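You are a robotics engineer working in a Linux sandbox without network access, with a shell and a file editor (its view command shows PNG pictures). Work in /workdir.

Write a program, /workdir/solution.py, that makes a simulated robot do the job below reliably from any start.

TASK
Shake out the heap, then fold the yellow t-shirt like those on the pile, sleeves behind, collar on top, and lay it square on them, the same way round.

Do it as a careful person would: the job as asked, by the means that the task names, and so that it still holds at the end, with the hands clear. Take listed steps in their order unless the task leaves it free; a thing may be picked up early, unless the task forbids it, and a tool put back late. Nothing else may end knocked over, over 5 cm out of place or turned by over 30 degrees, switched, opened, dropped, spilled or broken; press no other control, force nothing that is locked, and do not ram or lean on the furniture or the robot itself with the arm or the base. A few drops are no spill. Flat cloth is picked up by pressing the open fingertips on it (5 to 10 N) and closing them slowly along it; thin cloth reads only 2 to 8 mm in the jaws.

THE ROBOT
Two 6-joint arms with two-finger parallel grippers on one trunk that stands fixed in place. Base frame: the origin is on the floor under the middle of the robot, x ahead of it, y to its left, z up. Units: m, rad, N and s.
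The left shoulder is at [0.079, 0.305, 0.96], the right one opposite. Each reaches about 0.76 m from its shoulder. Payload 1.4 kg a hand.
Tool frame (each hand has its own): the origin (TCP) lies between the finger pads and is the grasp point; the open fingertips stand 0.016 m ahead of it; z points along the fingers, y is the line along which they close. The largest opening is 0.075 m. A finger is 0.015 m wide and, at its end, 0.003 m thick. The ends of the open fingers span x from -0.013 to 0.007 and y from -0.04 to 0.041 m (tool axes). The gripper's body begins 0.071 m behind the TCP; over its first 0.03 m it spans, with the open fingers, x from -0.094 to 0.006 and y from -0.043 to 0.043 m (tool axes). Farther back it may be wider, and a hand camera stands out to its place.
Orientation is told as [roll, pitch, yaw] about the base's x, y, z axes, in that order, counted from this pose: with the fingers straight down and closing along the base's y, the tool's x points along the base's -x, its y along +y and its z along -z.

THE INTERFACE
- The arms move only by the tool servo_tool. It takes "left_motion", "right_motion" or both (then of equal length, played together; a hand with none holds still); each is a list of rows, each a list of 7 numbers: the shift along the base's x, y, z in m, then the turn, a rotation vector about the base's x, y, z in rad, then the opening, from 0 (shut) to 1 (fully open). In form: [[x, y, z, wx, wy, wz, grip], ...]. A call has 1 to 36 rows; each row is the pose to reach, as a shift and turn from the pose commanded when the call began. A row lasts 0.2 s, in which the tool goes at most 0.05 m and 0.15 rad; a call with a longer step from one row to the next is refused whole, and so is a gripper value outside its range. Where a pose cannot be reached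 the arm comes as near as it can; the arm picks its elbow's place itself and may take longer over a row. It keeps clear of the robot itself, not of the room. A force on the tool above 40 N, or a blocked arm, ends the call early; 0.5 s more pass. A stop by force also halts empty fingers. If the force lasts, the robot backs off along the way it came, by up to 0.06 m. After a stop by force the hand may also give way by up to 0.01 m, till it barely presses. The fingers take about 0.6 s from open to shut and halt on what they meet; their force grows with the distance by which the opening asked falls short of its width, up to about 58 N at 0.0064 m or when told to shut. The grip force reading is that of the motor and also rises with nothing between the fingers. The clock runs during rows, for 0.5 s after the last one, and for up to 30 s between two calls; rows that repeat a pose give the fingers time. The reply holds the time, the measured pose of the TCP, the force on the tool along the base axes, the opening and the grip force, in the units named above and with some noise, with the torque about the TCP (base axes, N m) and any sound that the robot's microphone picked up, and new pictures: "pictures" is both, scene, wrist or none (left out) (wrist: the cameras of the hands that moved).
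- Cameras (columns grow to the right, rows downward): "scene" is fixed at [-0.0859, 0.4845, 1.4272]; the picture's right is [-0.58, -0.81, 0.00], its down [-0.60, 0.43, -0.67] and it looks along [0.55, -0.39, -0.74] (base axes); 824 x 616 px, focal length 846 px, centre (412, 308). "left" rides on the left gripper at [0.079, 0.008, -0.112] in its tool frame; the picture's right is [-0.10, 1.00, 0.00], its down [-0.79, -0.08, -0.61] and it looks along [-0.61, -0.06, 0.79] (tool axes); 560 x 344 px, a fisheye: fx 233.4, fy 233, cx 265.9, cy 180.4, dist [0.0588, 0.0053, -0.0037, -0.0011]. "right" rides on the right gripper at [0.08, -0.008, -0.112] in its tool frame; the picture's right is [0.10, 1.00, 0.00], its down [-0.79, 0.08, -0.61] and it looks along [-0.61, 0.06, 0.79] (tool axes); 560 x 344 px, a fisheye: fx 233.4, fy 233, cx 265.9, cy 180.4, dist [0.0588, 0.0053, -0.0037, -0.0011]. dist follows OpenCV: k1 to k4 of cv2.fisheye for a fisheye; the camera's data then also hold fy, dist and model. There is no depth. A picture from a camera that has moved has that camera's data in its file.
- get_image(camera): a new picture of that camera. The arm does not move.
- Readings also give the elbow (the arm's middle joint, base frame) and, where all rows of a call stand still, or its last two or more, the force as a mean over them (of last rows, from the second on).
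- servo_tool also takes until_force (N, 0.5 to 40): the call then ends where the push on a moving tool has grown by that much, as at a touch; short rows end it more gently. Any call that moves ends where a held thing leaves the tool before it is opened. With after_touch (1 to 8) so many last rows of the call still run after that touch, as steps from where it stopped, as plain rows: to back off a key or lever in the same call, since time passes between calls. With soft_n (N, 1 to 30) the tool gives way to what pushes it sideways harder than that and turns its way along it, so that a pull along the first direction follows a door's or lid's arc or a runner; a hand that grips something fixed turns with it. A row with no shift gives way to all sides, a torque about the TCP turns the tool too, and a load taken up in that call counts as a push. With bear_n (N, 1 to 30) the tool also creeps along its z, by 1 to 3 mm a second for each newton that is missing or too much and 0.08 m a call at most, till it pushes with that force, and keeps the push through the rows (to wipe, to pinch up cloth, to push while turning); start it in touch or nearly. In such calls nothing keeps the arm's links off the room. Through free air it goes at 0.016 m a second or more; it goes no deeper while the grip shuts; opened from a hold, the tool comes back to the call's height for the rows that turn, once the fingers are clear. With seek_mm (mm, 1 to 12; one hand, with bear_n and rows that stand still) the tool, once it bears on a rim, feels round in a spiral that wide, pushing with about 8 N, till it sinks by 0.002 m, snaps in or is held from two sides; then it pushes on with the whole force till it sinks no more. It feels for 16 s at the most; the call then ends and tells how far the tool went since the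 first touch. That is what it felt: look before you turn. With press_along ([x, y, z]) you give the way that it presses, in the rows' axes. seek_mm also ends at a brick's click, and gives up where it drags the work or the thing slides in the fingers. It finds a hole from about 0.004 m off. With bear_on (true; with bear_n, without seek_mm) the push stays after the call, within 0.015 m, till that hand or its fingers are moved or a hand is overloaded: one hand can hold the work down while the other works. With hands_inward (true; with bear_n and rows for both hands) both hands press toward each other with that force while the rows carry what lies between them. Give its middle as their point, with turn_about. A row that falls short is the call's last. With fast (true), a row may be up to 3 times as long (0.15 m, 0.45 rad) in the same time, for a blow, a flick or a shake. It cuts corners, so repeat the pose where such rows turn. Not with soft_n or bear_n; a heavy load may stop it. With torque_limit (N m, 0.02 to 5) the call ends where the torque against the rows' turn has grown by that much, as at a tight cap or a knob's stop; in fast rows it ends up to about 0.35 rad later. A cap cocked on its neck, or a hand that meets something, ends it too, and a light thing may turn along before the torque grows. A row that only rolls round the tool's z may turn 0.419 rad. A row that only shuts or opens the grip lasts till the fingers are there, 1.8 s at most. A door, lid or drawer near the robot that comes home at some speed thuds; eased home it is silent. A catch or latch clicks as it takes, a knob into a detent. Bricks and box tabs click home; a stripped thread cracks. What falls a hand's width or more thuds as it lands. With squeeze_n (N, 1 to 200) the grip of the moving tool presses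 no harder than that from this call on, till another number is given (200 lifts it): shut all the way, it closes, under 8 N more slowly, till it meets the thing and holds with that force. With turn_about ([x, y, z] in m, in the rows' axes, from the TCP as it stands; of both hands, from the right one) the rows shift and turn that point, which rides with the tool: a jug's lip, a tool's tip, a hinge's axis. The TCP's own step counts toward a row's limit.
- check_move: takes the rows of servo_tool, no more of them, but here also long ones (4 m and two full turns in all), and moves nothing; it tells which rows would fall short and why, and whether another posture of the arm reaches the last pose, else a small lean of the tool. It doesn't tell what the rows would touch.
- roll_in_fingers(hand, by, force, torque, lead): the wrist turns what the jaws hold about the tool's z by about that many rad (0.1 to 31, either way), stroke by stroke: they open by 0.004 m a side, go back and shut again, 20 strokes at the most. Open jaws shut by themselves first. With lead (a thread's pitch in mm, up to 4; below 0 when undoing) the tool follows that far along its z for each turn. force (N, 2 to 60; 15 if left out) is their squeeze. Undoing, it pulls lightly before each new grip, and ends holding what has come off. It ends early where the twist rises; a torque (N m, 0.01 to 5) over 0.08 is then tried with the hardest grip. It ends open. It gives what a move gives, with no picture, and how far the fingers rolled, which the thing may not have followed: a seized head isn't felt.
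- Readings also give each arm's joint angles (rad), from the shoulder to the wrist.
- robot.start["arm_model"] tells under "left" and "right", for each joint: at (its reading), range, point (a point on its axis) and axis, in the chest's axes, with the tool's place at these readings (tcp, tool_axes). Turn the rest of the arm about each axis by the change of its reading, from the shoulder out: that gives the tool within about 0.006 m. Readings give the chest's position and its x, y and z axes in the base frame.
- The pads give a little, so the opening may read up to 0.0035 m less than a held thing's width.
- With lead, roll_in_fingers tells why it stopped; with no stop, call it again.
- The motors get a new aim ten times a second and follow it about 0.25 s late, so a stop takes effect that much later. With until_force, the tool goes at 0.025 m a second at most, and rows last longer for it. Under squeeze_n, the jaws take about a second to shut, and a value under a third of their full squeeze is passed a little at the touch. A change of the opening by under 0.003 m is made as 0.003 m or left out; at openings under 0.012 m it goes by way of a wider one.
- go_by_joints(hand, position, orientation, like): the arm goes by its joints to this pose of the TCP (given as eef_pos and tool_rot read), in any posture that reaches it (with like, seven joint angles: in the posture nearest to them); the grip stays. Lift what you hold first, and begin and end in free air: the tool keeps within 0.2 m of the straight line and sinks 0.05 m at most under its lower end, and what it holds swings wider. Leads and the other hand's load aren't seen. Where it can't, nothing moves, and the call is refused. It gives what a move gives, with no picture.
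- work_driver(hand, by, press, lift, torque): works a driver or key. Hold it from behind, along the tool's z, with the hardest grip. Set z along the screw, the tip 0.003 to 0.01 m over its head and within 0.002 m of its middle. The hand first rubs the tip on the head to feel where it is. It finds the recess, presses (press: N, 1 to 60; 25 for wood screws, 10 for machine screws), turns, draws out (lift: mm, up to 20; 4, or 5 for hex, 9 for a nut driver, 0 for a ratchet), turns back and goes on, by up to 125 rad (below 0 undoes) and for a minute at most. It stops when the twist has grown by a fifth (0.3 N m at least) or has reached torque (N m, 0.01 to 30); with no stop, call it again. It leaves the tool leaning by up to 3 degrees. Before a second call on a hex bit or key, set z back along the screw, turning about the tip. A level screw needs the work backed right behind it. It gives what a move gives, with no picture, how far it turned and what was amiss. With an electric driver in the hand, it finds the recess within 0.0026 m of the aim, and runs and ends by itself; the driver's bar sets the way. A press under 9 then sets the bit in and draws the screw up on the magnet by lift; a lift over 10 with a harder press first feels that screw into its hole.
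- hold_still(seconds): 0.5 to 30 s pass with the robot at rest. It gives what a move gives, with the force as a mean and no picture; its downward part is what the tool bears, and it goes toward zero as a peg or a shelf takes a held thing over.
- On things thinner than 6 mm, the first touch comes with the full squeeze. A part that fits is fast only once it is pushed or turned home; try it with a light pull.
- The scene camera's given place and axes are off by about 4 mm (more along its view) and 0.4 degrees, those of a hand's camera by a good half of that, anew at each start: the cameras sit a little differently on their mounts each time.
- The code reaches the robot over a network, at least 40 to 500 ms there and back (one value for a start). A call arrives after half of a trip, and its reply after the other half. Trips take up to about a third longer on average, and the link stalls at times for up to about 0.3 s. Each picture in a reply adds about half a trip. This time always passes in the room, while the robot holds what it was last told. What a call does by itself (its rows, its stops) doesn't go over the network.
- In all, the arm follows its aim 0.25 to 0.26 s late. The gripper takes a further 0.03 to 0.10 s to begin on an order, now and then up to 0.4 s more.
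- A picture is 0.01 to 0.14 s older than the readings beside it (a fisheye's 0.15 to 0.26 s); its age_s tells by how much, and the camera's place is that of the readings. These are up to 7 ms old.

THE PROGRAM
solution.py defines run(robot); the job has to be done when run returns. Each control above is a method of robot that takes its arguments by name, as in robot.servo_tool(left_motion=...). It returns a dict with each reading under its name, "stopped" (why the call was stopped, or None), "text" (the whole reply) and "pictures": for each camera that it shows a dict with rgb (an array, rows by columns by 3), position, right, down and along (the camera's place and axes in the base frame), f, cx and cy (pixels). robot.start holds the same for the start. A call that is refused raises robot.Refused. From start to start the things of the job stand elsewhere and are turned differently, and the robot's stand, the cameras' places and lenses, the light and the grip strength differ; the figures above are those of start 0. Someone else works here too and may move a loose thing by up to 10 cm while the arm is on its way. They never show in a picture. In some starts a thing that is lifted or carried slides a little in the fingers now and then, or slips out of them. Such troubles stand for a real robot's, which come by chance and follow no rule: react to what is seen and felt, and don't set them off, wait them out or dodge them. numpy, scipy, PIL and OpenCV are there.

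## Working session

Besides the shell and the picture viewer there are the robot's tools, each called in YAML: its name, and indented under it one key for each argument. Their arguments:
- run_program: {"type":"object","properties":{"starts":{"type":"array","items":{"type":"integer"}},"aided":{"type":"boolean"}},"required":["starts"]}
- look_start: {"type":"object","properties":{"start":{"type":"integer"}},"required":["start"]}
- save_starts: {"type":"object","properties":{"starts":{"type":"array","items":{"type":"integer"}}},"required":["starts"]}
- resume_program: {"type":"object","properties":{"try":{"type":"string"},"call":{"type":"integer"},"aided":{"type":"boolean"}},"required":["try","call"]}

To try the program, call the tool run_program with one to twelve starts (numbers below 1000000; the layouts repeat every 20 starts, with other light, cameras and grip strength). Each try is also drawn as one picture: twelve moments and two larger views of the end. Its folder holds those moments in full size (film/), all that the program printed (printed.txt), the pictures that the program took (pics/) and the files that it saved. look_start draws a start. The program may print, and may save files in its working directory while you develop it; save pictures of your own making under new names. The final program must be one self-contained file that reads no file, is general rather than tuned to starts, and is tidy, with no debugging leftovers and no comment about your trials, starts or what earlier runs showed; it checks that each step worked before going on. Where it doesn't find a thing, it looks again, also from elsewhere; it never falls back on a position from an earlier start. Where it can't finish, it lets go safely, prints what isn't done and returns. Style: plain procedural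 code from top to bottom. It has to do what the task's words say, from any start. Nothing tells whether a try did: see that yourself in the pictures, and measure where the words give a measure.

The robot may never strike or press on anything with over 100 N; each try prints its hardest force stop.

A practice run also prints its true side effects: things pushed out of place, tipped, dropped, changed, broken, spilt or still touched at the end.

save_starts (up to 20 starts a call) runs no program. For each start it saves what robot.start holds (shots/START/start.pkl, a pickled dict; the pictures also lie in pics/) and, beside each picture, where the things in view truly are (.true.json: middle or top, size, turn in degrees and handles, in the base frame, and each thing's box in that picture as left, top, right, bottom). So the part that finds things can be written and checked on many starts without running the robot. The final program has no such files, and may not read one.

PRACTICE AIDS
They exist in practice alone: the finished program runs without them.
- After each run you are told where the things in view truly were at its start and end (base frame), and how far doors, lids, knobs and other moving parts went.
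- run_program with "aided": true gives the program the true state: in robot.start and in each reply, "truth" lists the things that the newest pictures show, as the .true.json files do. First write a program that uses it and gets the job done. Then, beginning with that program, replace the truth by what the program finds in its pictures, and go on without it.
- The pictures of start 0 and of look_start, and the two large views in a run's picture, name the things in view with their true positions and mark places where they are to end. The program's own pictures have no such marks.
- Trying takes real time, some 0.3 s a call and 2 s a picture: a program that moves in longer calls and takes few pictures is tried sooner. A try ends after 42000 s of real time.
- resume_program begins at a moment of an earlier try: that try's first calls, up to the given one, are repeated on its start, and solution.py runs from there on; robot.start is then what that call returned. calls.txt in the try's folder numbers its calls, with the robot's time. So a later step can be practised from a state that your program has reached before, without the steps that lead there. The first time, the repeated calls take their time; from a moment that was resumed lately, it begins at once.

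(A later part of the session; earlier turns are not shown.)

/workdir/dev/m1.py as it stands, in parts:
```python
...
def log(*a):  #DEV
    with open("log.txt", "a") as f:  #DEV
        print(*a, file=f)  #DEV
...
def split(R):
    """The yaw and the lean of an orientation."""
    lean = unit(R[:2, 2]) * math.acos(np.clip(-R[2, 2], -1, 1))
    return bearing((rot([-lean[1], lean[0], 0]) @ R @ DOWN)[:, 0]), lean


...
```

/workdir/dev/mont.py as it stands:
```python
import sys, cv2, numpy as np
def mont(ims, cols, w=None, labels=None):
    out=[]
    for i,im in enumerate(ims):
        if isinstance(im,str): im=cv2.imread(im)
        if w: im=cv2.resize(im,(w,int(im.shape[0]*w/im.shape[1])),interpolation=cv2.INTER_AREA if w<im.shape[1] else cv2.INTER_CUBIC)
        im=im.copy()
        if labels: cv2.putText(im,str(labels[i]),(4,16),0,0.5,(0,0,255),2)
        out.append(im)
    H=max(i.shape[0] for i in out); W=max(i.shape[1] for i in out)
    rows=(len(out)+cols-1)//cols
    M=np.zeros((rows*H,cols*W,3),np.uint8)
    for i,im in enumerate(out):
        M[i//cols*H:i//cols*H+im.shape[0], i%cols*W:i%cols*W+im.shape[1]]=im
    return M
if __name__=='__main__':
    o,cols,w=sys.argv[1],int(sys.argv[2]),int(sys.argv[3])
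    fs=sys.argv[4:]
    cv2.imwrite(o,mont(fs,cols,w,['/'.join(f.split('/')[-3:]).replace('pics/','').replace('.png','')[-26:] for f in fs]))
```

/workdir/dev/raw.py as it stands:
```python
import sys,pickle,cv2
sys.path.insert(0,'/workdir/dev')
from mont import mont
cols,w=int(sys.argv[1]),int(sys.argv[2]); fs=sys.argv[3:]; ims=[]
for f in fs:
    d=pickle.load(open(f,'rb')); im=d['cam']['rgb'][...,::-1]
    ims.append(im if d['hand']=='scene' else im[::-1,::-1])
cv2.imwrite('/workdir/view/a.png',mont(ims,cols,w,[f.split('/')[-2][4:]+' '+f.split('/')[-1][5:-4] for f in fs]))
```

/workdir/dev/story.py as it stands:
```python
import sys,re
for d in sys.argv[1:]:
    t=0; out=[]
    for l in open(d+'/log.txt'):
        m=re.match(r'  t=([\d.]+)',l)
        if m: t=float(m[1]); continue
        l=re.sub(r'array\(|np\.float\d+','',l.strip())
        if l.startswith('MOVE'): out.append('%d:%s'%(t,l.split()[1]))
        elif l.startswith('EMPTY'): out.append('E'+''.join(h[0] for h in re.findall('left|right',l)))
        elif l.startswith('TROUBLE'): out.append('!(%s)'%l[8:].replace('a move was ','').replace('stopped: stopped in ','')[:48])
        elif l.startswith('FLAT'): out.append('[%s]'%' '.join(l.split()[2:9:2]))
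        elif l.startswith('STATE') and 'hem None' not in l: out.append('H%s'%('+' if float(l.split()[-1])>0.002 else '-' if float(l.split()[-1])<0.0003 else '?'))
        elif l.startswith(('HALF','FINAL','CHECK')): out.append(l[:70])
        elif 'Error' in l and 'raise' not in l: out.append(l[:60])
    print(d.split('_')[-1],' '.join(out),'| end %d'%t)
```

```bash
cd /workdir; python3 dev/story.py runs/021_*; grep -h "BEAR" runs/021_*/log.txt | sort | uniq -c; grep -c PINCH runs/021_*/log.txt | tr '\n' ' '; grep -h EMPTY runs/021_*/log.txt | wc -l
```

```text
start12 3:tip 46:tip 83:pair El El El !(the fingers got no hold on the shirt) 129:tip 163:tip 197:pair El El El !(the fingers got no hold on the shirt) SystemError: time cap | end 234
start13 4:tip 43:tip El El El !(the fingers got no hold on the shirt) 82:tip 117:tip 151:pair 185:pair Er Er Er !(the fingers got no hold on the shirt) 229:tip !(the shirt slipped out of the fingers) SystemError: time cap | end 251
start14 4:tip 37:tip 71:pair 103:pair Er Er 146:pair 181:pair H- 213:hem SystemError: time cap | end 243
start15 3:tip 32:tip 68:pair 102:pair H- 137:hem H+ 170:change H- 214:hem El !(the shirt slipped out of the fingers) SystemError: time cap | end 258
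start16 3:tip 35:tip 68:pair 97:pair H- 129:hem H+ 160:change H- 202:hem SystemError: time cap | end 233
start17 3:tip 35:tip 65:pair 100:pair Elr H- 145:hem H- [1.000 1.00 0.401 0.35] 178:corner 203:sleeve 226:corner 251:sleeve 274:half HALF [0.18  0.247] [-0.104  0.134] [0.076 0.381] 299:flip 333:tow FINAL ([ 0.013, -0.01 ]), 3.089232776029963) {'name': 'yellow t-shirt' | end 385
start18 3:tip 35:tip 68:pair Er Er 109:pair El El El !(the fingers got no hold on the shirt) 147:tip 180:tip 213:pair SystemError: time cap | end 239
start19 3:tip 36:tip 66:pair 96:pair 127:pair El El El !(the fingers got no hold on the shirt) 166:tip 197:tip 230:pair SystemError: time cap | end 257
start20 4:tip 40:tip 78:pair 113:pair Er Er Er !(the fingers got no hold on the shirt) 155:tip 193:tip 230:pair SystemError: time cap | end 261
start21 4:tip 40:tip 71:pair 100:tip 130:tip 162:pair El H- 197:hem H- [1.000 1.00 0.401 0.45] 229:corner 253:sleeve 277:corner 295:sleeve 317:half HALF [0.198 0.246] [-0.092  0.116] [0.106 0.363] 339:flip 373:tow FINAL ([0.017, 0.012]), 0.0) {'name': 'yellow t-shirt', 'centre': [0.0 | end 420
start22 3:tip 28:tip 59:pair 89:pair H- 120:hem H+ 152:change H- 192:hem El El SystemError: time cap | end 240
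start23 3:tip 36:tip 70:pair 99:pair 128:pair Er Er 181:pair 215:tip SystemError: time cap | end 243
      7 BEAR [False]
runs/021_start12/log.txt:8 runs/021_start13/log.txt:9 runs/021_start14/log.txt:12 runs/021_start15/log.txt:12 runs/021_start16/log.txt:12 runs/021_start17/log.txt:17 runs/021_start18/log.txt:10 runs/021_start19/log.txt:12 runs/021_start20/log.txt:10 runs/021_start21/log.txt:19 runs/021_start22/log.txt:12 runs/021_start23/log.txt:11 32
```

```bash
cd /workdir; cat > dev/pinches.py <<'E'
import sys,re,numpy as np
rows=[]
for d in sys.argv[1:]:
    L=open(d+'/log.txt').read().split('\n'); cur={}
    for i,l in enumerate(L):
        l=re.sub(r'array\(|np\.float\d+','',l)
        if l.startswith('MOVE'): mv=l.split()[1]; cur={}
        if l.startswith('PINCH'):
            h=l.split()[1]; n=[float(x) for x in re.findall(r'-?\d+\.?\d*(?:e-?\d+)?',l)]
            cur[h]=dict(d=d.split('_')[-1],mv=mv,h=h,edge=n[:2],way=n[2:4],yaw=n[4],lean=n[5:7],r=n[7],tries=[],last=None); rows.append(cur[h])
        if l.startswith('shift') and l.split()[1+(l.split()[1]=='again')] in cur:
            cur[l.split()[1+(l.split()[1]=='again')]]['shift']=[float(x) for x in re.findall(r'-?\d+\.\d*',l)]
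        m=re.match(r'  t=([\d.]+) \(\d+s\) (\w+) to \[(.*?)\] y(\S+) \[(.*?)\] err \[(.*?)\] \[(.*?)\] F \[(.*?)\] open ([\d.]+)',l)
        if m and m[2] in cur:
            c=cur[m[2]]; o=float(m[9]); p=np.array(m[3].split(),float); e=np.array(m[6].split(),float); F=np.array(m[8].split(','),float)
            if c['last'] and c['last'][0]>0.03 and o<0.03 and p[2]<0.8 and not c.get('done'):
                c['tries'].append('%d:%.1fmm(F%.0f>%.0f z%.0f)'%(float(m[1]),o*1000,c['last'][1],F[2],1000*(p[2]+e[2]-0.756)))
                if o>0.0012: c['done']=1
            c['last']=(o,F[2])
if __name__=='__main__':
  for c in rows:
    off=(np.arctan2(c['way'][1],c['way'][0])+np.pi/2-c['yaw']+np.pi/2)%np.pi-np.pi/2
    print(c['d'][5:],c['mv'],c['h'][0],c['edge'],'r %.2f tilt %.2f off %.1f'%(c['r'],np.hypot(*c['lean']),off),c.get('shift'),*c['tries'])
E
python3 dev/pinches.py runs/021_* | awk '{n=gsub(/mm/,"mm"); if(n>1)print}' | cut -c1-230; echo; python3 dev/pinches.py runs/021_* | awk '{n=gsub(/mm/,"mm"); if(n<=1)print}' | cut -c1-130 | sort -k7 | awk 'NR%2==0'
```

```text
12 pair l [0.56, 0.522] r 0.54 tilt 0.65 off -0.0 [-0.0, -0.024, 0.91] 103:0.0mm(F10>4 z3) 109:0.0mm(F7>1 z3) 115:0.0mm(F6>5 z5) 121:0.0mm(F2>5 z4)
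12 pair l [0.388, 0.518] r 0.39 tilt 0.09 off 0.0 [0.014, 0.01, 0.88] 214:0.0mm(F9>5 z0) 219:0.0mm(F8>6 z-1) 225:0.0mm(F10>8 z1) 232:0.0mm(F2>7 z0)
13 tip l [0.472, 0.556] r 0.48 tilt 0.17 off -0.0 [-0.024, 0.006, 0.94] 56:0.0mm(F9>6 z1) 63:0.0mm(F9>6 z1) 69:0.0mm(F10>8 z1) 75:0.0mm(F2>7 z2)
13 pair r [0.542, -0.03] r 0.55 tilt 0.36 off 0.0 [-0.014, 0.012, 0.95] 204:0.0mm(F6>4 z-1) 211:0.0mm(F8>7 z-1) 218:0.0mm(F5>3 z1) 224:0.0mm(F2>8 z-1)
14 pair r [0.304, 0.256] r 0.60 tilt 0.61 off -0.0 [-0.008, 0.008, 0.98] 114:0.9mm(F8>4 z8) 120:0.0mm(F10>2 z7) 129:2.0mm(F8>4 z8)
15 hem l [0.284, 0.18] r 0.25 tilt 0.17 off 0.0 [-0.006, 0.008, 0.97] 233:0.0mm(F17>8 z-2) 248:1.4mm(F12>1 z-2)
17 pair l [0.638, 0.416] r 0.58 tilt 0.75 off -0.5 [0.008, -0.014, 0.88] 118:0.0mm(F7>1 z3) 129:1.8mm(F7>2 z3)
17 pair r [0.252, 0.166] r 0.51 tilt 0.22 off 0.1 [-0.014, 0.032, 0.97] 118:0.3mm(F9>6 z12) 129:2.4mm(F6>2 z13)
18 pair r [0.434, 0.092] r 0.54 tilt 0.31 off 0.0 [-0.014, -0.016, 0.94] 82:0.0mm(F8>6 z0) 87:0.0mm(F7>4 z1) 93:1.9mm(F8>6 z0)
18 pair l [0.672, 0.416] r 0.61 tilt 0.75 off -0.7 [0.034, -0.012, 0.91] 126:0.0mm(F9>3 z8) 131:0.0mm(F9>3 z8) 136:0.0mm(F9>3 z8) 141:0.0mm(F2>5 z8)
19 pair l [0.674, 0.394] r 0.61 tilt 0.75 off -0.7 [0.018, 0.002, 0.83] 144:0.0mm(F7>0 z-2) 149:0.0mm(F6>-1 z-1) 154:0.0mm(F6>3 z-1) 159:0.0mm(F2>7 z-3)
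20 pair r [0.526, -0.012] r 0.55 tilt 0.31 off 0.0 [0.004, 0.006, 0.96] 129:0.0mm(F11>12 z3) 136:0.0mm(F11>12 z3) 142:0.0mm(F9>7 z5) 149:0.0mm(F0>8 z4)
21 pair l [0.514, 0.554] r 0.52 tilt 0.31 off -0.0 [0.002, -0.0, 0.96] 172:0.0mm(F8>6 z4) 181:2.6mm(F8>6 z5)
22 hem l [0.286, 0.176] r 0.26 tilt 0.17 off 0.0 [-0.008, 0.012, 0.97] 209:0.7mm(F10>2 z-1) 217:0.0mm(F18>14 z-2) 228:3.0mm(F10>12 z0)
23 pair r [0.296, 0.174] r 0.53 tilt 0.26 off -0.0 [-0.012, 0.024, 0.97] 144:0.6mm(F8>8 z6) 155:0.0mm(F8>5 z6) 164:2.5mm(F8>7 z8)

13 pair l [0.27, 0.372] r 0.22 tilt 0.10 off 0.0 [-0.002, 0.012, 0.99] 204:3.1mm(F14>7 z0)
21 hem l [0.275, 0.405] r 0.24 tilt 0.17 off 0.0 [-0.002, 0.012, 0.99] 213:4.0mm(F14>8 z2)
17 corner l [0.249, 0.148] r 0.24 tilt 0.22 off -0.0 [-0.008, -0.006, 0.96] 243:2.4mm(F13>6 z4)
21 half l [0.29, 0.374] r 0.24 tilt 0.31 off 0.0 [-0.002, 0.01, 0.98] 331:4.4mm(F8>3 z5)
20 tip l [0.27, 0.464] r 0.26 tilt 0.13 off 0.0 [0.014, 0.008, 0.88] 20:2.4mm(F7>6 z3)
15 change l [0.296, 0.433] r 0.27 tilt 0.17 off 0.0 [0.002, -0.004, 0.98] 188:2.9mm(F13>8 z3)
17 hem l [0.308, 0.415] r 0.27 tilt 0.17 off 0.0 [0.004, -0.002, 0.98] 162:2.7mm(F18>9 z4)
14 pair l [0.31, 0.426] r 0.28 tilt 0.10 off -0.0 [-0.01, 0.004, 0.96] 163:2.5mm(F17>14 z0)
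21 tip l [0.34, 0.368] r 0.29 tilt 0.09 off 0.0 [-0.002, 0.01, 0.96] 143:2.9mm(F11>11 z1)
22 hem l [0.32, 0.431] r 0.29 tilt 0.17 off 0.0 [0.002, -0.004, 0.98] 136:3.0mm(F14>8 z2)
21 tip l [0.36, 0.24] r 0.30 tilt 0.09 off 0.0 [-0.026, -0.004, 0.95] 21:2.2mm(F15>10 z0)
13 tip l [0.358, 0.388] r 0.31 tilt 0.09 off -0.0 [0.002, 0.002, 0.97] 243:1.4mm(F12>8 z-1)
13 tip l [0.306, 0.494] r 0.31 tilt 0.09 off 0.0 [-0.004, 0.004, 0.98] 133:3.7mm(F11>13 z2)
15 hem l [0.345, 0.437] r 0.31 tilt 0.17 off 0.0 [0.002, -0.002, 0.99] 153:3.1mm(F10>6 z3)
23 tip l [0.38, 0.26] r 0.32 tilt 0.09 off 0.0 [-0.02, -0.002, 0.99] 17:2.2mm(F11>15 z1)
14 pair l [0.368, 0.432] r 0.33 tilt 0.09 off 0.0 [-0.006, 0.002, 0.99] 196:2.5mm(F11>8 z-1)
18 tip l [0.376, 0.178] r 0.34 tilt 0.09 off -0.0 [-0.012, -0.006, 0.98] 162:2.7mm(F11>10 z0)
23 tip l [0.386, 0.442] r 0.35 tilt 0.09 off -0.0 [-0.004, 0.002, 0.99] 229:2.5mm(F5>3 z1)
17 flip l [0.406, 0.329] r 0.35 tilt 0.31 off 0.0 [0.004, 0.004, 0.97] 312:6.3mm(F10>11 z9)
17 tip l [0.408, 0.4] r 0.36 tilt 0.09 off -0.0 [-0.004, 0.02, 0.9] 18:3.0mm(F9>12 z-1)
21 flip l [0.426, 0.349] r 0.37 tilt 0.31 off 0.0 [-0.002, 0.004, 0.98] 352:5.3mm(F8>8 z4)
13 tip l [0.376, 0.522] r 0.38 tilt 0.09 off -0.0 [-0.012, 0.006, 0.97] 96:2.4mm(F6>4 z1)
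20 pair l [0.358, 0.536] r 0.38 tilt 0.13 off 0.0 [0.006, -0.012, 0.96] 95:2.8mm(F7>6 z3)
13 pair l [0.356, 0.55] r 0.39 tilt 0.09 off 0.0 [-0.008, -0.002, 0.96] 167:3.1mm(F8>6 z3)
23 pair l [0.43, 0.432] r 0.39 tilt 0.10 off 0.0 [-0.004, 0.004, 0.98] 113:2.5mm(F8>4 z1)
19 tip l [0.414, 0.492] r 0.40 tilt 0.09 off -0.0 [-0.012, 0.006, 0.97] 49:2.6mm(F7>6 z1)
20 tip l [0.392, 0.532] r 0.40 tilt 0.09 off 0.0 [0.004, 0.002, 0.98] 56:2.4mm(F6>6 z2)
20 tip l [0.454, 0.468] r 0.42 tilt 0.09 off 0.0 [-0.002, 0.004, 0.98] 170:3.2mm(F8>8 z0)
15 tip l [0.468, 0.464] r 0.44 tilt 0.09 off -0.0 [-0.0, 0.016, 0.97] 48:3.1mm(F9>9 z2)
19 pair l [0.44, 0.546] r 0.45 tilt 0.09 off -0.0 [-0.0, -0.01, 0.92] 80:2.6mm(F10>9 z2)
18 tip l [0.45, 0.532] r 0.45 tilt 0.09 off -0.0 [-0.016, -0.002, 0.98] 49:2.7mm(F9>9 z1)
18 pair l [0.402, 0.592] r 0.45 tilt 0.10 off 0.0 [-0.0, -0.008, 0.95] 82:2.3mm(F8>8 z0)
23 pair l [0.45, 0.54] r 0.46 tilt 0.09 off 0.0 [-0.004, -0.0, 0.96] 84:3.1mm(F8>9 z2)
18 pair l [0.422, 0.602] r 0.47 tilt 0.10 off -0.0 [-0.016, 0.002, 0.97] 228:2.1mm(F8>6 z2)
22 pair l [0.476, 0.538] r 0.48 tilt 0.10 off -0.0 [0.008, 0.004, 0.98] 73:2.6mm(F10>12 z0)
17 pair l [0.474, 0.554] r 0.48 tilt 0.14 off -0.0 [0.004, 0.008, 0.96] 80:2.4mm(F10>10 z2)
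17 hem r [0.243, 0.146] r 0.48 tilt 0.17 off -0.0 [0.004, 0.018, 0.98] 162:3.3mm(F9>9 z9)
17 sleeve l [0.482, 0.046] r 0.49 tilt 0.17 off 0.0 [-0.0, 0.002, 0.98] 265:2.1mm(F7>5 z2)
16 tip l [0.508, 0.492] r 0.49 tilt 0.18 off -0.0 [-0.004, -0.004, 0.97] 49:2.5mm(F9>10 z1)
20 pair l [0.498, 0.534] r 0.49 tilt 0.27 off -0.0 [-0.0, -0.008, 0.97] 248:2.8mm(F8>8 z1)
14 hem r [0.249, 0.166] r 0.50 tilt 0.17 off -0.0 [-0.004, -0.002, 0.98] 230:2.0mm(F8>7 z5)
21 sleeve l [0.495, 0.045] r 0.50 tilt 0.22 off 0.0 [0.004, -0.016, 0.99] 308:2.4mm(F9>9 z6)
16 change r [0.219, 0.194] r 0.50 tilt 0.36 off -1.0 [0.002, 0.002, 0.98] 177:2.9mm(F8>4 z10)
20 pair r [0.412, 0.068] r 0.51 tilt 0.10 off 0.0 [0.006, 0.004, 0.97] 95:3.2mm(F7>7 z6)
14 pair r [0.4, 0.082] r 0.51 tilt 0.13 off 0.0 [0.01, -0.002, 0.96] 87:2.5mm(F8>6 z4)
22 hem r [0.259, 0.166] r 0.51 tilt 0.17 off -0.0 [-0.006, -0.002, 0.96] 136:2.3mm(F5>5 z5)
22 change r [0.23, 0.198] r 0.51 tilt 0.17 off -1.0 [-0.002, -0.004, 0.98] 168:3.0mm(F7>4 z6)
23 pair r [0.43, 0.062] r 0.52 tilt 0.17 off 0.0 [-0.004, 0.016, 0.98] 84:3.1mm(F10>9 z5)
20 pair r [0.436, 0.058] r 0.52 tilt 0.22 off 0.0 [-0.0, 0.01, 0.97] 248:2.8mm(F10>6 z7)
19 pair r [0.426, 0.07] r 0.52 tilt 0.22 off 0.0 [0.004, 0.004, 0.97] 80:2.6mm(F9>8 z4)
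15 hem r [0.494, -0.002] r 0.53 tilt 0.13 off -0.0 [0.008, -0.002, 0.94] 233:3.1mm(F10>10 z3)
21 pair r [0.43, 0.078] r 0.53 tilt 0.27 off 0.0 [-0.006, 0.016, 0.98] 172:2.0mm(F7>9 z8)
15 hem r [0.264, 0.195] r 0.53 tilt 0.31 off -0.0 [-0.012, 0.01, 0.96] 153:2.6mm(F8>7 z7)
15 pair r [0.512, -0.024] r 0.53 tilt 0.31 off 0.0 [0.008, 0.01, 0.97] 120:2.6mm(F9>7 z5)
22 hem r [0.502, 0.006] r 0.54 tilt 0.18 off -0.1 [-0.004, -0.008, 0.98] 209:2.0mm(F8>6 z-2)
21 pair r [0.444, 0.074] r 0.54 tilt 0.31 off 0.0 [-0.004, 0.018, 0.97] 85:2.6mm(F7>9 z8)
13 pair r [0.454, 0.08] r 0.55 tilt 0.41 off 0.0 [-0.01, -0.016, 0.94] 167:3.4mm(F6>7 z3)
12 pair r [0.456, 0.09] r 0.56 tilt 0.36 off 0.0 [-0.016, 0.014, 0.98] 103:2.5mm(F10>8 z9)
17 sleeve l [0.606, 0.431] r 0.56 tilt 0.51 off -0.0 [-0.0, 0.004, 0.97] 216:2.7mm(F10>8 z3)
21 half r [0.256, 0.242] r 0.57 tilt 0.46 off -0.0 [-0.014, 0.02, 0.97] 331:3.1mm(F7>6 z17)
19 pair l [0.626, 0.398] r 0.57 tilt 0.75 off -0.0 [0.006, 0.012, 0.93] 111:2.6mm(F8>2 z-1)
18 pair r [0.296, 0.234] r 0.58 tilt 0.51 off -0.0 [0.004, -0.002, 0.98] 126:2.5mm(F9>5 z1)
21 flip r [0.367, 0.201] r 0.59 tilt 0.51 off -0.0 [-0.012, 0.008, 0.97] 352:8.1mm(F9>7 z14)
14 pair r [0.562, 0.038] r 0.60 tilt 0.61 off 0.0 [0.014, 0.008, 0.97] 163:1.4mm(F7>4 z4)
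```

```bash
cd /workdir; sed -n 1,22p runs/021_start20/log.txt | cut -c1-200; grep -A32 "PINCH left (array(\[0.388, 0.518" runs/021_start12/log.txt | cut -c1-200; head -30 runs/021_start20/calls.txt | cut -c1-250
```

```text
  t=4.0 (7s) left to [0.407 0.204 1.251] y1.7 [ 0.8 -0.2] err [ 0.001  0.    -0.002] [ 0.001  0.007 -0.003] F [-0.5, 1.3, -0.5] open 0.0084   
  t=4.0 (7s) right to [ 0.38 -0.23  0.98] y0.3 [0. 0.] err [-0.002 -0.003  0.001] [-0.002 -0.001 -0.005] F [-1.9, -0.9, -1.7] open 0.0073   
SNAP 1 after_None left [[0.336, 0.289, 0.742], [0.386, 0.355, 0.742], [0.398, 0.397, 0.741], [0.277, 0.26, 0.741]] [0.285, 0.442, 0.749] 0.2 0.813
STATE None hem None print 0.0
MOVE tip
PINCH left (array([0.27 , 0.464]), array([ 0.097, -0.995])) (0.0929993527968612, array([-0.091, -0.099])) r 0.263
  t=9.4 (10s) left to [0.266 0.463 0.817] y0.1 [-0.1 -0.1] err [-0.001  0.001  0.003] [-0.009 -0.     0.004] F [0.2, -0.4, 1.8] open 0.0395   
shift left [0.014 0.008] agree 0.88
eps [ 0.002 -0.018  0.004]
  t=12.3 (37s) left to [0.281 0.471 0.75 ] y0.1 [ 0.  -0.1] err [-0.    -0.001  0.007] [-0.001  0.017 -0.002] F [1.5, -0.6, 25.6] open 0.0392   
  t=13.5 (33s) left to [0.281 0.471 0.758] y0.1 [ 0.  -0.1] err [ 0.    -0.001  0.001] [ 0.004  0.01  -0.002] F [5.3, 1.6, 6.7] open 0.0395   
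  t=20.1 (182s) left to [0.283 0.451 0.758] y0.1 [ 0.  -0.1] err [-0.001  0.002  0.001] [ 0.012  0.006 -0.005] F [-1.2, -0.3, 6.2] open 0.0024   
  t=24.3 (78s) left to [0.42 0.6  1.34] y0.0 [1. 1.] err [ 0.001 -0.003 -0.004] [-0.008  0.007 -0.003] F [-2.0, -1.4, -4.1] open 0.0024   
  t=27.9 (57s) left to [0.42 0.6  1.34] y0.0 [1. 1.] err [-0.005  0.01   0.001] [ 0.001 -0.005  0.007] F [-4.1, -3.0, -7.7] open 0.0024   
SNAP 3 hang scene [[0.439, 0.596, 0.892], [0.452, 0.522, 0.944], [0.46, 0.596, 1.155], [0.361, 0.611, 1.046]] [0.412, 0.654, 1.288] 0.13 1.352
  t=33.2 (96s) left to [0.42  0.07  0.772] y-0.0 [0.  0.4] err [ 0.006 -0.005  0.003] [ 0.016 -0.005 -0.014] F [-7.1, 6.8, 1.8] open 0.0024   
  t=35.9 (51s) left to [0.426 0.032 0.893] y-0.0 [0.2 0.2] err [-0.001 -0.001 -0.001] [-0.008  0.007  0.007] F [-1.9, 2.5, -2.8] open 0.0353   
  t=40.1 (10s) left to [0.407 0.204 1.251] y1.7 [ 0.8 -0.2] err [-0.003 -0.001  0.002] [ 0.01  -0.01   0.001] F [-2.1, -1.1, -5.6] open 0.0066   
  t=40.1 (10s) right to [ 0.38 -0.23  0.98] y0.3 [0. 0.] err [0.001 0.001 0.001] [-0.001 -0.003  0.002] F [-3.4, -0.9, -2.1] open 0.0073   
SNAP 4 after_tip left [[0.418, 0.518, 0.742], [0.441, 0.419, 0.742], [0.477, 0.255, 0.757], [0.415, 0.324, 0.75]] [0.417, 0.107, 0.742] 0.35 0.792
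STATE tip hem None print 0.0
MOVE tip
PINCH left (array([0.388, 0.518]), array([ 0.11 , -0.994])) (0.10997835385535686, array([ 0.01 , -0.089])) r 0.391
PINCH right (array([0.434, 0.086]), array([-0.25 ,  0.968])) (0.24116741493795357, array([0.22 , 0.148])) r 0.536
  t=203.2 (13s) left to [0.385 0.517 0.816] y0.1 [ 0.  -0.1] err [ 0.    -0.002  0.004] [-0.005  0.011  0.014] F [-0.2, 0.1, 1.7] open 0.04   
  t=203.2 (13s) right to [0.432 0.086 0.817] y0.2 [0.2 0.1] err [0.002 0.001 0.   ] [0.006 0.009 0.008] F [1.3, -0.6, 0.7] open 0.04   
shift left [0.014 0.01 ] agree 0.88
shift right [-0.002  0.02 ] agree 0.99
eps [0.017 0.041 0.045]
  t=206.5 (62s) left to [0.399 0.527 0.75 ] y0.1 [ 0.  -0.1] err [-0.    -0.     0.007] [ 0.001 -0.003 -0.003] F [-0.2, -1.0, 15.5] open 0.04   
  t=206.5 (62s) right to [0.43  0.106 0.753] y0.2 [0.3 0.2] err [-0.001  0.002  0.011] [ 0.001 -0.002 -0.002] F [1.6, 2.9, 16.6] open 0.04   
  t=207.6 (49s) left to [0.399 0.527 0.756] y0.1 [ 0.  -0.1] err [-0.001 -0.     0.002] [ 0.001 -0.001 -0.003] F [-4.6, -3.8, 9.0] open 0.04   
  t=207.6 (49s) right to [0.43  0.106 0.76 ] y0.2 [0.3 0.2] err [-0.001  0.002  0.005] [ 0.001 -0.004  0.   ] F [3.4, 3.6, 9.2] open 0.04   
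  t=214.1 (177s) left to [0.401 0.507 0.756] y0.1 [ 0.  -0.1] err [-0.     0.015  0.   ] [ 0.067 -0.    -0.023] F [2.1, 6.4, 5.0] open 0.0   
  t=214.1 (177s) right to [0.425 0.125 0.76 ] y0.2 [0.3 0.2] err [0.002 0.003 0.005] [ 0.004 -0.019 -0.005] F [-4.1, -7.3, 7.4] open 0.0022   
EMPTY ['left']
SNAP 26 empty left [[0.499, 0.231, 0.745], [0.485, 0.204, 0.742], [0.42, 0.423, 0.794], [0.349, 0.46, 0.742]] [0.414, 0.439, 0.771] 0.37 0.82
  t=216.2 (33s) left to [0.401 0.522 0.796] y0.1 [ 0. -0.] err [ 0.    -0.002 -0.005] [-0.007 -0.006 -0.009] F [3.1, 2.5, 1.0] open 0.04   
  t=218.1 (31s) left to [0.4   0.522 0.75 ] y0.1 [ 0.  -0.2] err [-0.001  0.002  0.008] [0.011 0.008 0.005] F [-4.4, -3.0, 8.4] open 0.04   
  t=219.8 (23s) left to [0.402 0.502 0.75 ] y0.1 [ 0.  -0.2] err [-0.001  0.017  0.005] [ 0.066  0.009 -0.012] F [2.8, 8.8, 5.8] open 0.0   
EMPTY ['left']
SNAP 27 empty left [[0.499, 0.231, 0.745], [0.485, 0.204, 0.742], [0.419, 0.422, 0.793], [0.349, 0.456, 0.741]] [0.413, 0.437, 0.772] 0.37 0.82
  t=222.0 (28s) left to [0.401 0.519 0.795] y0.1 [ 0.  -0.1] err [ 0.002  0.002 -0.   ] [-0.003  0.003  0.005] F [-1.3, 1.1, -2.2] open 0.04   
  t=224.0 (30s) left to [0.401 0.514 0.749] y0.1 [ 0. -0.] err [-0.001  0.001  0.007] [ 0.003 -0.005 -0.005] F [4.7, 2.9, 9.8] open 0.04   
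  t=225.8 (32s) left to [0.403 0.494 0.749] y0.1 [ 0. -0.] err [-0.002  0.001  0.008] [ 0.001  0.003 -0.007] F [-1.3, -0.1, 7.6] open 0.0   
EMPTY ['left']
SNAP 28 empty left [[0.499, 0.231, 0.745], [0.485, 0.204, 0.742], [0.419, 0.422, 0.793], [0.349, 0.455, 0.741]] [0.413, 0.437, 0.773] 0.36 0.817
  t=228.0 (32s) left to [0.4   0.495 0.797] y0.1 [-0. -0.] err [-0.001  0.001  0.001] [ 0.008  0.003 -0.   ] F [0.2, -0.2, -2.4] open 0.04   
  t=229.5 (29s) left to [0.4   0.521 0.764] y0.1 [ 0. -0.] err [-0.001 -0.001  0.003] [ 0.008 -0.001  0.001] F [-2.7, -2.3, 1.5] open 0.04   
  t=232.1 (71s) left to [0.402 0.5   0.752] y0.1 [ 0. -0.] err [-0.001  0.022  0.004] [ 0.092  0.009 -0.021] F [3.4, 9.4, 7.3] open 0.0   
BEAR [False]
TROUBLE the fingers got no hold on the shirt
  t=234.6 (60s) left to [0.401 0.521 0.863] y0.1 [-0.   0.1] err [ 0.001 -0.02  -0.007] [-0.097 -0.     0.014] F [0.4, 0.5, -1.9] open 0.0349   
  t=234.6 (60s) right to [0.413 0.119 0.877] y0.2 [0.3 0.3] err [ 0.     0.002 -0.003] [-0.007 -0.006 -0.008] F [8.2, 10.8, 0.6] open 0.0353   
Traceback (most recent call last):
1 4.0 s servo_tool
2 4.5 s get_image
3 9.4 s servo_tool
4 9.9 s get_image
5 12.3 s servo_tool
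6 13.5 s servo_tool
7 20.1 s servo_tool
8 24.3 s servo_tool
9 27.9 s servo_tool
10 28.4 s get_image
11 33.2 s servo_tool
12 35.9 s servo_tool
13 40.1 s servo_tool
14 40.6 s get_image
15 45.1 s servo_tool
16 45.7 s get_image
17 48.1 s servo_tool
18 49.4 s servo_tool
19 56.1 s servo_tool
20 60.0 s servo_tool
21 63.2 s servo_tool
22 63.8 s get_image
23 68.7 s servo_tool
24 71.3 s servo_tool
25 75.5 s servo_tool
26 76.1 s get_image
27 78.6 s servo_tool
28 79.1 s get_image
29 84.0 s servo_tool
30 84.5 s get_image
```

```bash
cd /workdir; cat dev/zoom.py; ls runs/021_start12 runs/021_start13 runs/021_start20 | grep -B3 -A1 empty | tr '\n' ' '
```

```text
import sys; sys.path.insert(0,'/workdir/dev')
from lib2 import *
# usage: zoom.py cols scale files : top view turned so that the shirt's usual axis points up
m=load('m1','m2',quiet=True); ims=[]
cols,scale=int(sys.argv[1]),float(sys.argv[2]); fs=sys.argv[3:]
for f in fs:
    d=shot(f); cam=cam_of(m,d); turn=np.linalg.solve(m.S['weight'],m.S['evidence'])
    v=m.read_view([cam],0.746); c=m.GRID[v['patch']].mean(0)
    fr=d.get('frame') or (c,m.heading(-0.35)); fr=(c,fr[1])
    st=0.001/scale
    g=m.world(np.stack(np.meshgrid(np.arange(0.27,-0.27,-st),np.arange(0.27,-0.27,-st)),-1),fr)
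    pts=(np.dstack([g,np.full(g.shape[:2],0.746)])-cam['tcp'])@m.rot(cam['axes']@turn)+cam['tcp']
    pix=m.project(cam,pts).astype(np.float32)
    im=cv2.remap(cam['rgb'],pix[...,0],pix[...,1],cv2.INTER_CUBIC)[...,::-1].astype(np.float32)
    im=np.clip(im*(200/np.percentile(im[...,2],95)),0,255).astype(np.uint8).copy()
    t=truth_of(d)
    if t:
        for i,k in enumerate(t['own_corners']+[t['neck']]):
            u,w=m.local(np.array(k[:2]),fr); cv2.circle(im,(int((0.27-u)/st),int((0.27-w)/st)),2,(0,0,255),-1)
    ims.append(im)
cv2.imwrite('/workdir/view/a.png',mont(ims,cols,None,[name(f) for f in fs]))
shot_011_090_left_hover.pkl shot_012_092_left_hover.pkl shot_013_092_right_hover.pkl shot_014_103_left_empty.pkl shot_015_109_left_empty.pkl shot_016_115_left_empty.pkl shot_017_129_left_after_failed.pkl -- shot_023_197_left_after_tip.pkl shot_024_203_left_hover.pkl shot_025_203_right_hover.pkl shot_026_214_left_empty.pkl shot_027_219_left_empty.pkl shot_028_225_left_empty.pkl solution.py -- shot_006_043_left_more.pkl shot_007_049_left_hover.pkl shot_008_051_left_hover.pkl shot_009_056_left_empty.pkl shot_010_063_left_empty.pkl shot_011_069_left_empty.pkl shot_012_082_left_after_failed.pkl -- shot_023_185_left_after_pair.pkl shot_024_190_left_hover.pkl shot_025_190_right_hover.pkl shot_026_204_right_empty.pkl shot_027_211_right_empty.pkl shot_028_218_right_empty.pkl shot_029_229_left_after_failed.pkl -- shot_012_113_left_after_pair.pkl shot_013_118_left_hover.pkl shot_014_118_right_hover.pkl shot_015_129_right_empty.pkl shot_016_136_right_empty.pkl shot_017_142_right_empty.pkl shot_018_155_left_after_failed.pkl 
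```

```bash
cd /workdir/runs; python3 ../dev/raw.py 4 440 021_start12/shot_0{10,12,14,15,23,24,26,27}* 021_start13/shot_0{05,08,09,10,23,25,26,27}* 021_start20/shot_0{12,14,15,16}*
```

```text
(no output)
```

View /workdir/view/a.png

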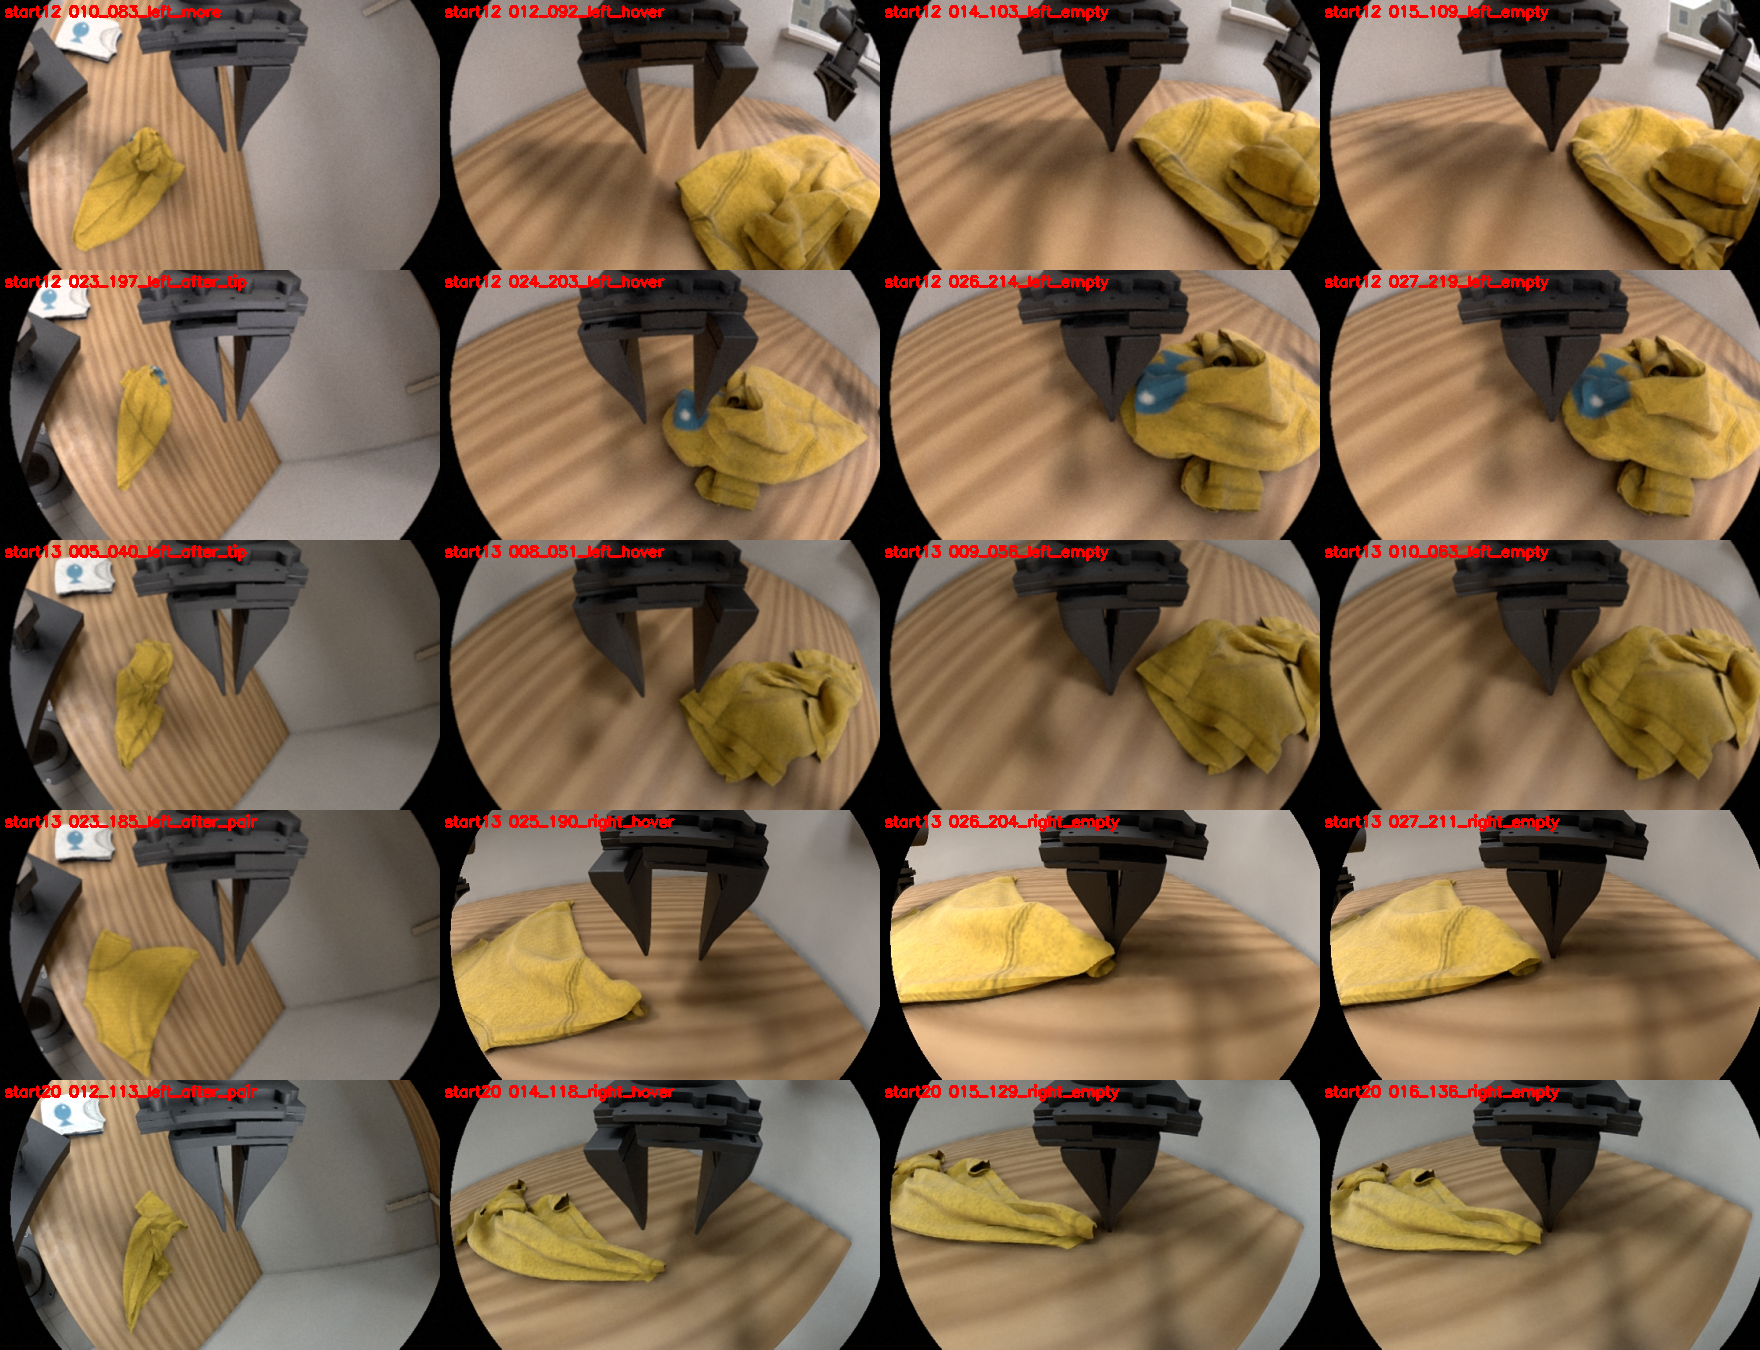

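```bash
cd /workdir/runs; for s in 17 21; do grep -h "WIDTHS\|FOLLOW\|HALF\|FOLDED\|PILE\|FINAL\|TOW\|SNAP.*\(side\|half\|flipped\|foot\|towed\|final\|pat\)" 021_start$s/log.txt | sed 's/array(//g; s/np.float[0-9]*//g' | cut -c1-420; done; python3 ../dev/zoom.py 7 0.5 $(for s in 17 21; do ls 021_start$s/shot_*{after_hem,side,half,flipped}.pkl | sort; done)
```

```text
WIDTHS 1 [0.16  0.16  0.161 0.214 0.194] corner [0.16  0.023] sleeve [0.219 0.325] widest [0.219 0.325]
SNAP 26 side left [[0.222, 0.153, 0.742], [0.282, 0.308, 0.765], [0.584, 0.418, 0.741], [0.535, 0.06, 0.741]] [0.669, 0.219, 0.742] 0.82 0.77
FOLLOW ((0.91830087), ([0.263, 0.314]), [ 0.961, -0.276])))
WIDTHS 1 [0.081 0.094 0.12  0.207 0.166] corner [0.081 0.024] sleeve [0.207 0.298] widest [0.207 0.298]
SNAP 28 side left [[0.222, 0.153, 0.742], [0.283, 0.304, 0.752], [0.566, 0.213, 0.754], [0.535, 0.06, 0.741]] [0.67, 0.218, 0.743] 0.68 0.778
FOLLOW ((0.9201551), ([0.264, 0.312]), [ 0.966, -0.259])))
WIDTHS 1 [0.079 0.073 0.078 0.082 0.082] corner [0.079 0.023] sleeve [0.083 0.313] widest [0.083 0.292]
WIDTHS -1 [0.161 0.16  0.158 0.206 0.19 ] corner [-0.161  0.024] sleeve [-0.206  0.306] widest [-0.206  0.306]
SNAP 30 side left [[0.264, 0.289, 0.754], [0.282, 0.303, 0.756], [0.562, 0.214, 0.752], [0.5, 0.075, 0.741]] [0.666, 0.214, 0.742] 0.58 0.778
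FOLLOW ((0.9478428), ([0.259, 0.309]), [ 0.966, -0.259])))
WIDTHS -1 [0.084 0.088 0.123 0.192 0.153] corner [-0.084  0.023] sleeve [-0.196  0.283] widest [-0.196  0.283]
SNAP 32 side left [[0.272, 0.29, 0.751], [0.282, 0.303, 0.756], [0.558, 0.206, 0.749], [0.562, 0.224, 0.779]] [0.667, 0.215, 0.744] 0.48 0.783
FOLLOW ((0.9486397), ([0.261, 0.308]), [ 0.966, -0.259])))
WIDTHS -1 [0.084 0.087 0.088 0.094 0.103] corner [-0.084  0.023] sleeve [-0.103  0.365] widest [-0.103  0.365]
SNAP 36 half left [[0.531, 0.226, 0.779], [0.554, 0.244, 0.775], [0.517, 0.212, 0.748], [0.522, 0.228, 0.771]] [0.626, 0.224, 0.744] 0.29 0.799
HALF [0.18  0.247] [-0.104  0.134] [0.076 0.381]
FOLDED pale ([0.043, 0.568]), [0.431, 0.903])) score 0.78 print [-0.001 -0.035] 0.003224
PILE ([0.043, 0.568]), [0.431, 0.903])) close ([0.044, 0.574]), [0.431, 0.903])) 0.66228557 true {'name': 'folded white t-shirt', 'centre': [0.049, 0.563, 0.771], 'size': [0.189, 0.229, 0.021], 'yaw': -23.0, 'tilt': 0, 'foot_top_z': [0.761, 0.782]}
SNAP 41 flipped left [[0.416, 0.185, 0.744], [0.386, 0.272, 0.741], [0.355, 0.213, 0.751], [0.379, 0.258, 0.741]] [0.286, 0.231, 0.742] 0.29 0.794
FOLDED yellow ([0.405, 0.239]), [-0.985, -0.174])) score 0.75 print [-0.009 -0.011] 0.0030919999999999997
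TOW poses 60 [(0.1), (0.1), (0.2), (0.4), (0.5), (0.6), (0.6), (0.6), (0.7), (0.7), (0.6), (0.3), (0.1), (0.0), (0.0)] ([-0.   ,  0.481,  0.834]), [[ 0.903, -0.431,  0.   ],
SNAP 43 foot left [[0.165, 0.918, 0.744], [0.211, 0.825, 0.742], [0.236, 0.882, 0.751], [0.242, 0.831, 0.743]] [0.306, 0.869, 0.742] 0.3 0.808
SNAP 44 towed left [[-0.053, 0.596, 0.762], [0.049, 0.584, 0.788], [0.036, 0.63, 0.822], [0.07, 0.633, 0.779]] [0.081, 0.654, 0.774] 0.27 0.844
FOLDED pale ([0.043, 0.567]), [0.431, 0.903])) score 0.78 print [-0.001 -0.035] 0.003224
SNAP 45 final left [[-0.055, 0.596, 0.759], [0.05, 0.585, 0.788], [0.038, 0.634, 0.82], [0.072, 0.636, 0.777]] [0.083, 0.656, 0.772] 0.29 0.84
FOLDED yellow ([0.027, 0.564]), [-0.477, -0.879])) score 0.81 print [ 0.01  -0.009] 0.0027879999999999997
FINAL ([ 0.013, -0.01 ]), 3.089232776029963) {'name': 'yellow t-shirt', 'centre': [0.017, 0.561, 0.797], 'corners': [[-0.098, 0.489, 0.798], [0.039, 0.436, 0.8], [0.153, 0.646, 0.76], [0.018, 0.716, 0.818]], 'top_z': 0.84, 'own_corners': [[-0.055, 0.596, 0.759], [0.05, 0.585, 0.788], [0.038, 0.634, 0.82], [0.072, 0.636, 0.777]], 'lies_open': 0.29, 'neck': [0.083, 0.656, 0.772]} {'name': 'folded white t-shirt', 'centr
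SNAP 46 pat left [[-0.055, 0.596, 0.759], [0.05, 0.585, 0.788], [0.038, 0.634, 0.82], [0.071, 0.637, 0.777]] [0.083, 0.656, 0.771] 0.29 0.84
SNAP 47 pat left [[-0.055, 0.596, 0.758], [0.051, 0.585, 0.788], [0.04, 0.635, 0.812], [0.072, 0.643, 0.771]] [0.083, 0.658, 0.764] 0.29 0.831
SNAP 48 pat left [[-0.056, 0.597, 0.757], [0.051, 0.585, 0.788], [0.041, 0.638, 0.797], [0.075, 0.644, 0.765]] [0.085, 0.658, 0.762] 0.3 0.827
SNAP 49 patted left [[-0.056, 0.597, 0.757], [0.051, 0.585, 0.788], [0.041, 0.638, 0.797], [0.075, 0.644, 0.765]] [0.085, 0.658, 0.762] 0.3 0.827
WIDTHS 1 [0.163 0.164 0.162 0.245 0.176] corner [0.163 0.024] sleeve [0.246 0.312] widest [0.246 0.312]
SNAP 31 side left [[0.258, 0.151, 0.742], [0.279, 0.336, 0.767], [0.589, 0.423, 0.747], [0.497, 0.083, 0.741]] [0.647, 0.178, 0.742] 0.78 0.775
FOLLOW ((0.94996625), ([0.275, 0.312]), [ 0.951, -0.311])))
WIDTHS 1 [0.089 0.094 0.134 0.196 0.141] corner [0.089 0.023] sleeve [0.211 0.267] widest [0.211 0.267]
SNAP 33 side left [[0.258, 0.151, 0.742], [0.279, 0.335, 0.765], [0.577, 0.198, 0.751], [0.497, 0.083, 0.741]] [0.647, 0.179, 0.742] 0.71 0.775
FOLLOW ((0.9509184), ([0.276, 0.316]), [ 0.951, -0.311])))
WIDTHS 1 [0.085 0.091 0.1   0.105 0.108] corner [0.085 0.023] sleeve [0.108 0.335] widest [0.108 0.335]
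WIDTHS -1 [0.158 0.163 0.17  0.199 0.17 ] corner [-0.158  0.023] sleeve [-0.216  0.244] widest [-0.216  0.244]
SNAP 35 side left [[0.305, 0.253, 0.764], [0.276, 0.328, 0.765], [0.57, 0.196, 0.751], [0.48, 0.102, 0.741]] [0.638, 0.173, 0.742] 0.59 0.778
FOLLOW ((0.91469735), ([0.273, 0.312]), [ 0.951, -0.311])))
WIDTHS -1 [0.083 0.094 0.179 0.185 0.137] corner [-0.083  0.023] sleeve [-0.185  0.294] widest [-0.185  0.294]
SNAP 37 side left [[0.31, 0.254, 0.762], [0.276, 0.328, 0.765], [0.57, 0.193, 0.748], [0.553, 0.161, 0.751]] [0.639, 0.172, 0.743] 0.49 0.776
FOLLOW ((0.90579426), ([0.274, 0.308]), [ 0.951, -0.311])))
WIDTHS -1 [0.082 0.091 0.094 0.095 0.086] corner [-0.082  0.024] sleeve [-0.095  0.269] widest [-0.095  0.218]
SNAP 40 half left [[0.513, 0.188, 0.751], [0.58, 0.25, 0.757], [0.526, 0.208, 0.747], [0.511, 0.174, 0.75]] [0.595, 0.188, 0.742] 0.3 0.795
HALF [0.198 0.246] [-0.092  0.116] [0.106 0.363]
FOLDED pale ([0.018, 0.644]), [0.87 , 0.492])) score 0.81 print [-0.    -0.037] 0.003172
PILE ([0.018, 0.644]), [0.87 , 0.492])) close ([0.017, 0.65 ]), [0.87 , 0.492])) 0.65743744 true {'name': 'folded white t-shirt', 'centre': [0.046, 0.622, 0.771], 'size': [0.189, 0.229, 0.021], 'yaw': -60.0, 'tilt': 0, 'foot_top_z': [0.761, 0.782]}
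SNAP 45 flipped left [[0.406, 0.175, 0.751], [0.405, 0.307, 0.749], [0.376, 0.24, 0.741], [0.386, 0.165, 0.741]] [0.304, 0.232, 0.742] 0.31 0.792
FOLDED yellow ([0.423, 0.247]), [-1.   ,  0.026])) score 0.91 print [ 0.002 -0.015] 0.0030919999999999997
TOW poses 60 [(0.1), (0.1), (0.3), (0.5), (0.5), (0.6), (0.7), (0.7), (0.6), (0.5), (0.4), (0.1), (0.0), (0.0), (0.0)] ([-0.072,  0.6  ,  0.834]), [[ 0.492, -0.87 ,  0.   ],
SNAP 47 foot left [[0.335, 0.852, 0.756], [0.331, 0.717, 0.75], [0.365, 0.79, 0.741], [0.355, 0.861, 0.745]] [0.433, 0.786, 0.742] 0.32 0.781
SNAP 48 towed left [[0.03, 0.724, 0.777], [0.111, 0.632, 0.779], [0.092, 0.698, 0.764], [0.035, 0.74, 0.758]] [0.136, 0.727, 0.747] 0.31 0.821
FOLDED pale ([0.019, 0.644]), [0.87 , 0.492])) score 0.81 print [-0.    -0.037] 0.00316
SNAP 49 final left [[0.03, 0.725, 0.776], [0.111, 0.632, 0.777], [0.092, 0.698, 0.763], [0.035, 0.74, 0.757]] [0.136, 0.727, 0.747] 0.31 0.816
FOLDED yellow ([0.021, 0.665]), [0.87 , 0.492])) score 0.90 print [ 0.008 -0.003] 0.003552
FINAL ([0.017, 0.012]), 0.0) {'name': 'yellow t-shirt', 'centre': [0.038, 0.651, 0.788], 'corners': [[-0.006, 0.54, 0.8], [0.196, 0.627, 0.762], [0.092, 0.789, 0.753], [-0.092, 0.674, 0.796]], 'top_z': 0.816, 'own_corners': [[0.03, 0.725, 0.776], [0.111, 0.632, 0.777], [0.092, 0.698, 0.763], [0.035, 0.74, 0.757]], 'lies_open': 0.31, 'neck': [0.136, 0.727, 0.747]} {'name': 'folded white t-shirt', 'centre': [-0.023, 0.
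SNAP 50 pat left [[0.03, 0.725, 0.776], [0.111, 0.632, 0.777], [0.092, 0.698, 0.763], [0.035, 0.739, 0.757]] [0.135, 0.727, 0.747] 0.31 0.816
SNAP 51 pat left [[0.03, 0.725, 0.776], [0.111, 0.632, 0.777], [0.092, 0.698, 0.763], [0.035, 0.739, 0.757]] [0.135, 0.727, 0.746] 0.31 0.816
SNAP 52 pat left [[0.03, 0.725, 0.775], [0.111, 0.632, 0.775], [0.092, 0.698, 0.763], [0.035, 0.739, 0.757]] [0.135, 0.727, 0.746] 0.31 0.816
SNAP 53 patted left [[0.03, 0.725, 0.775], [0.111, 0.632, 0.775], [0.092, 0.698, 0.763], [0.035, 0.739, 0.757]] [0.135, 0.727, 0.746] 0.31 0.816
```

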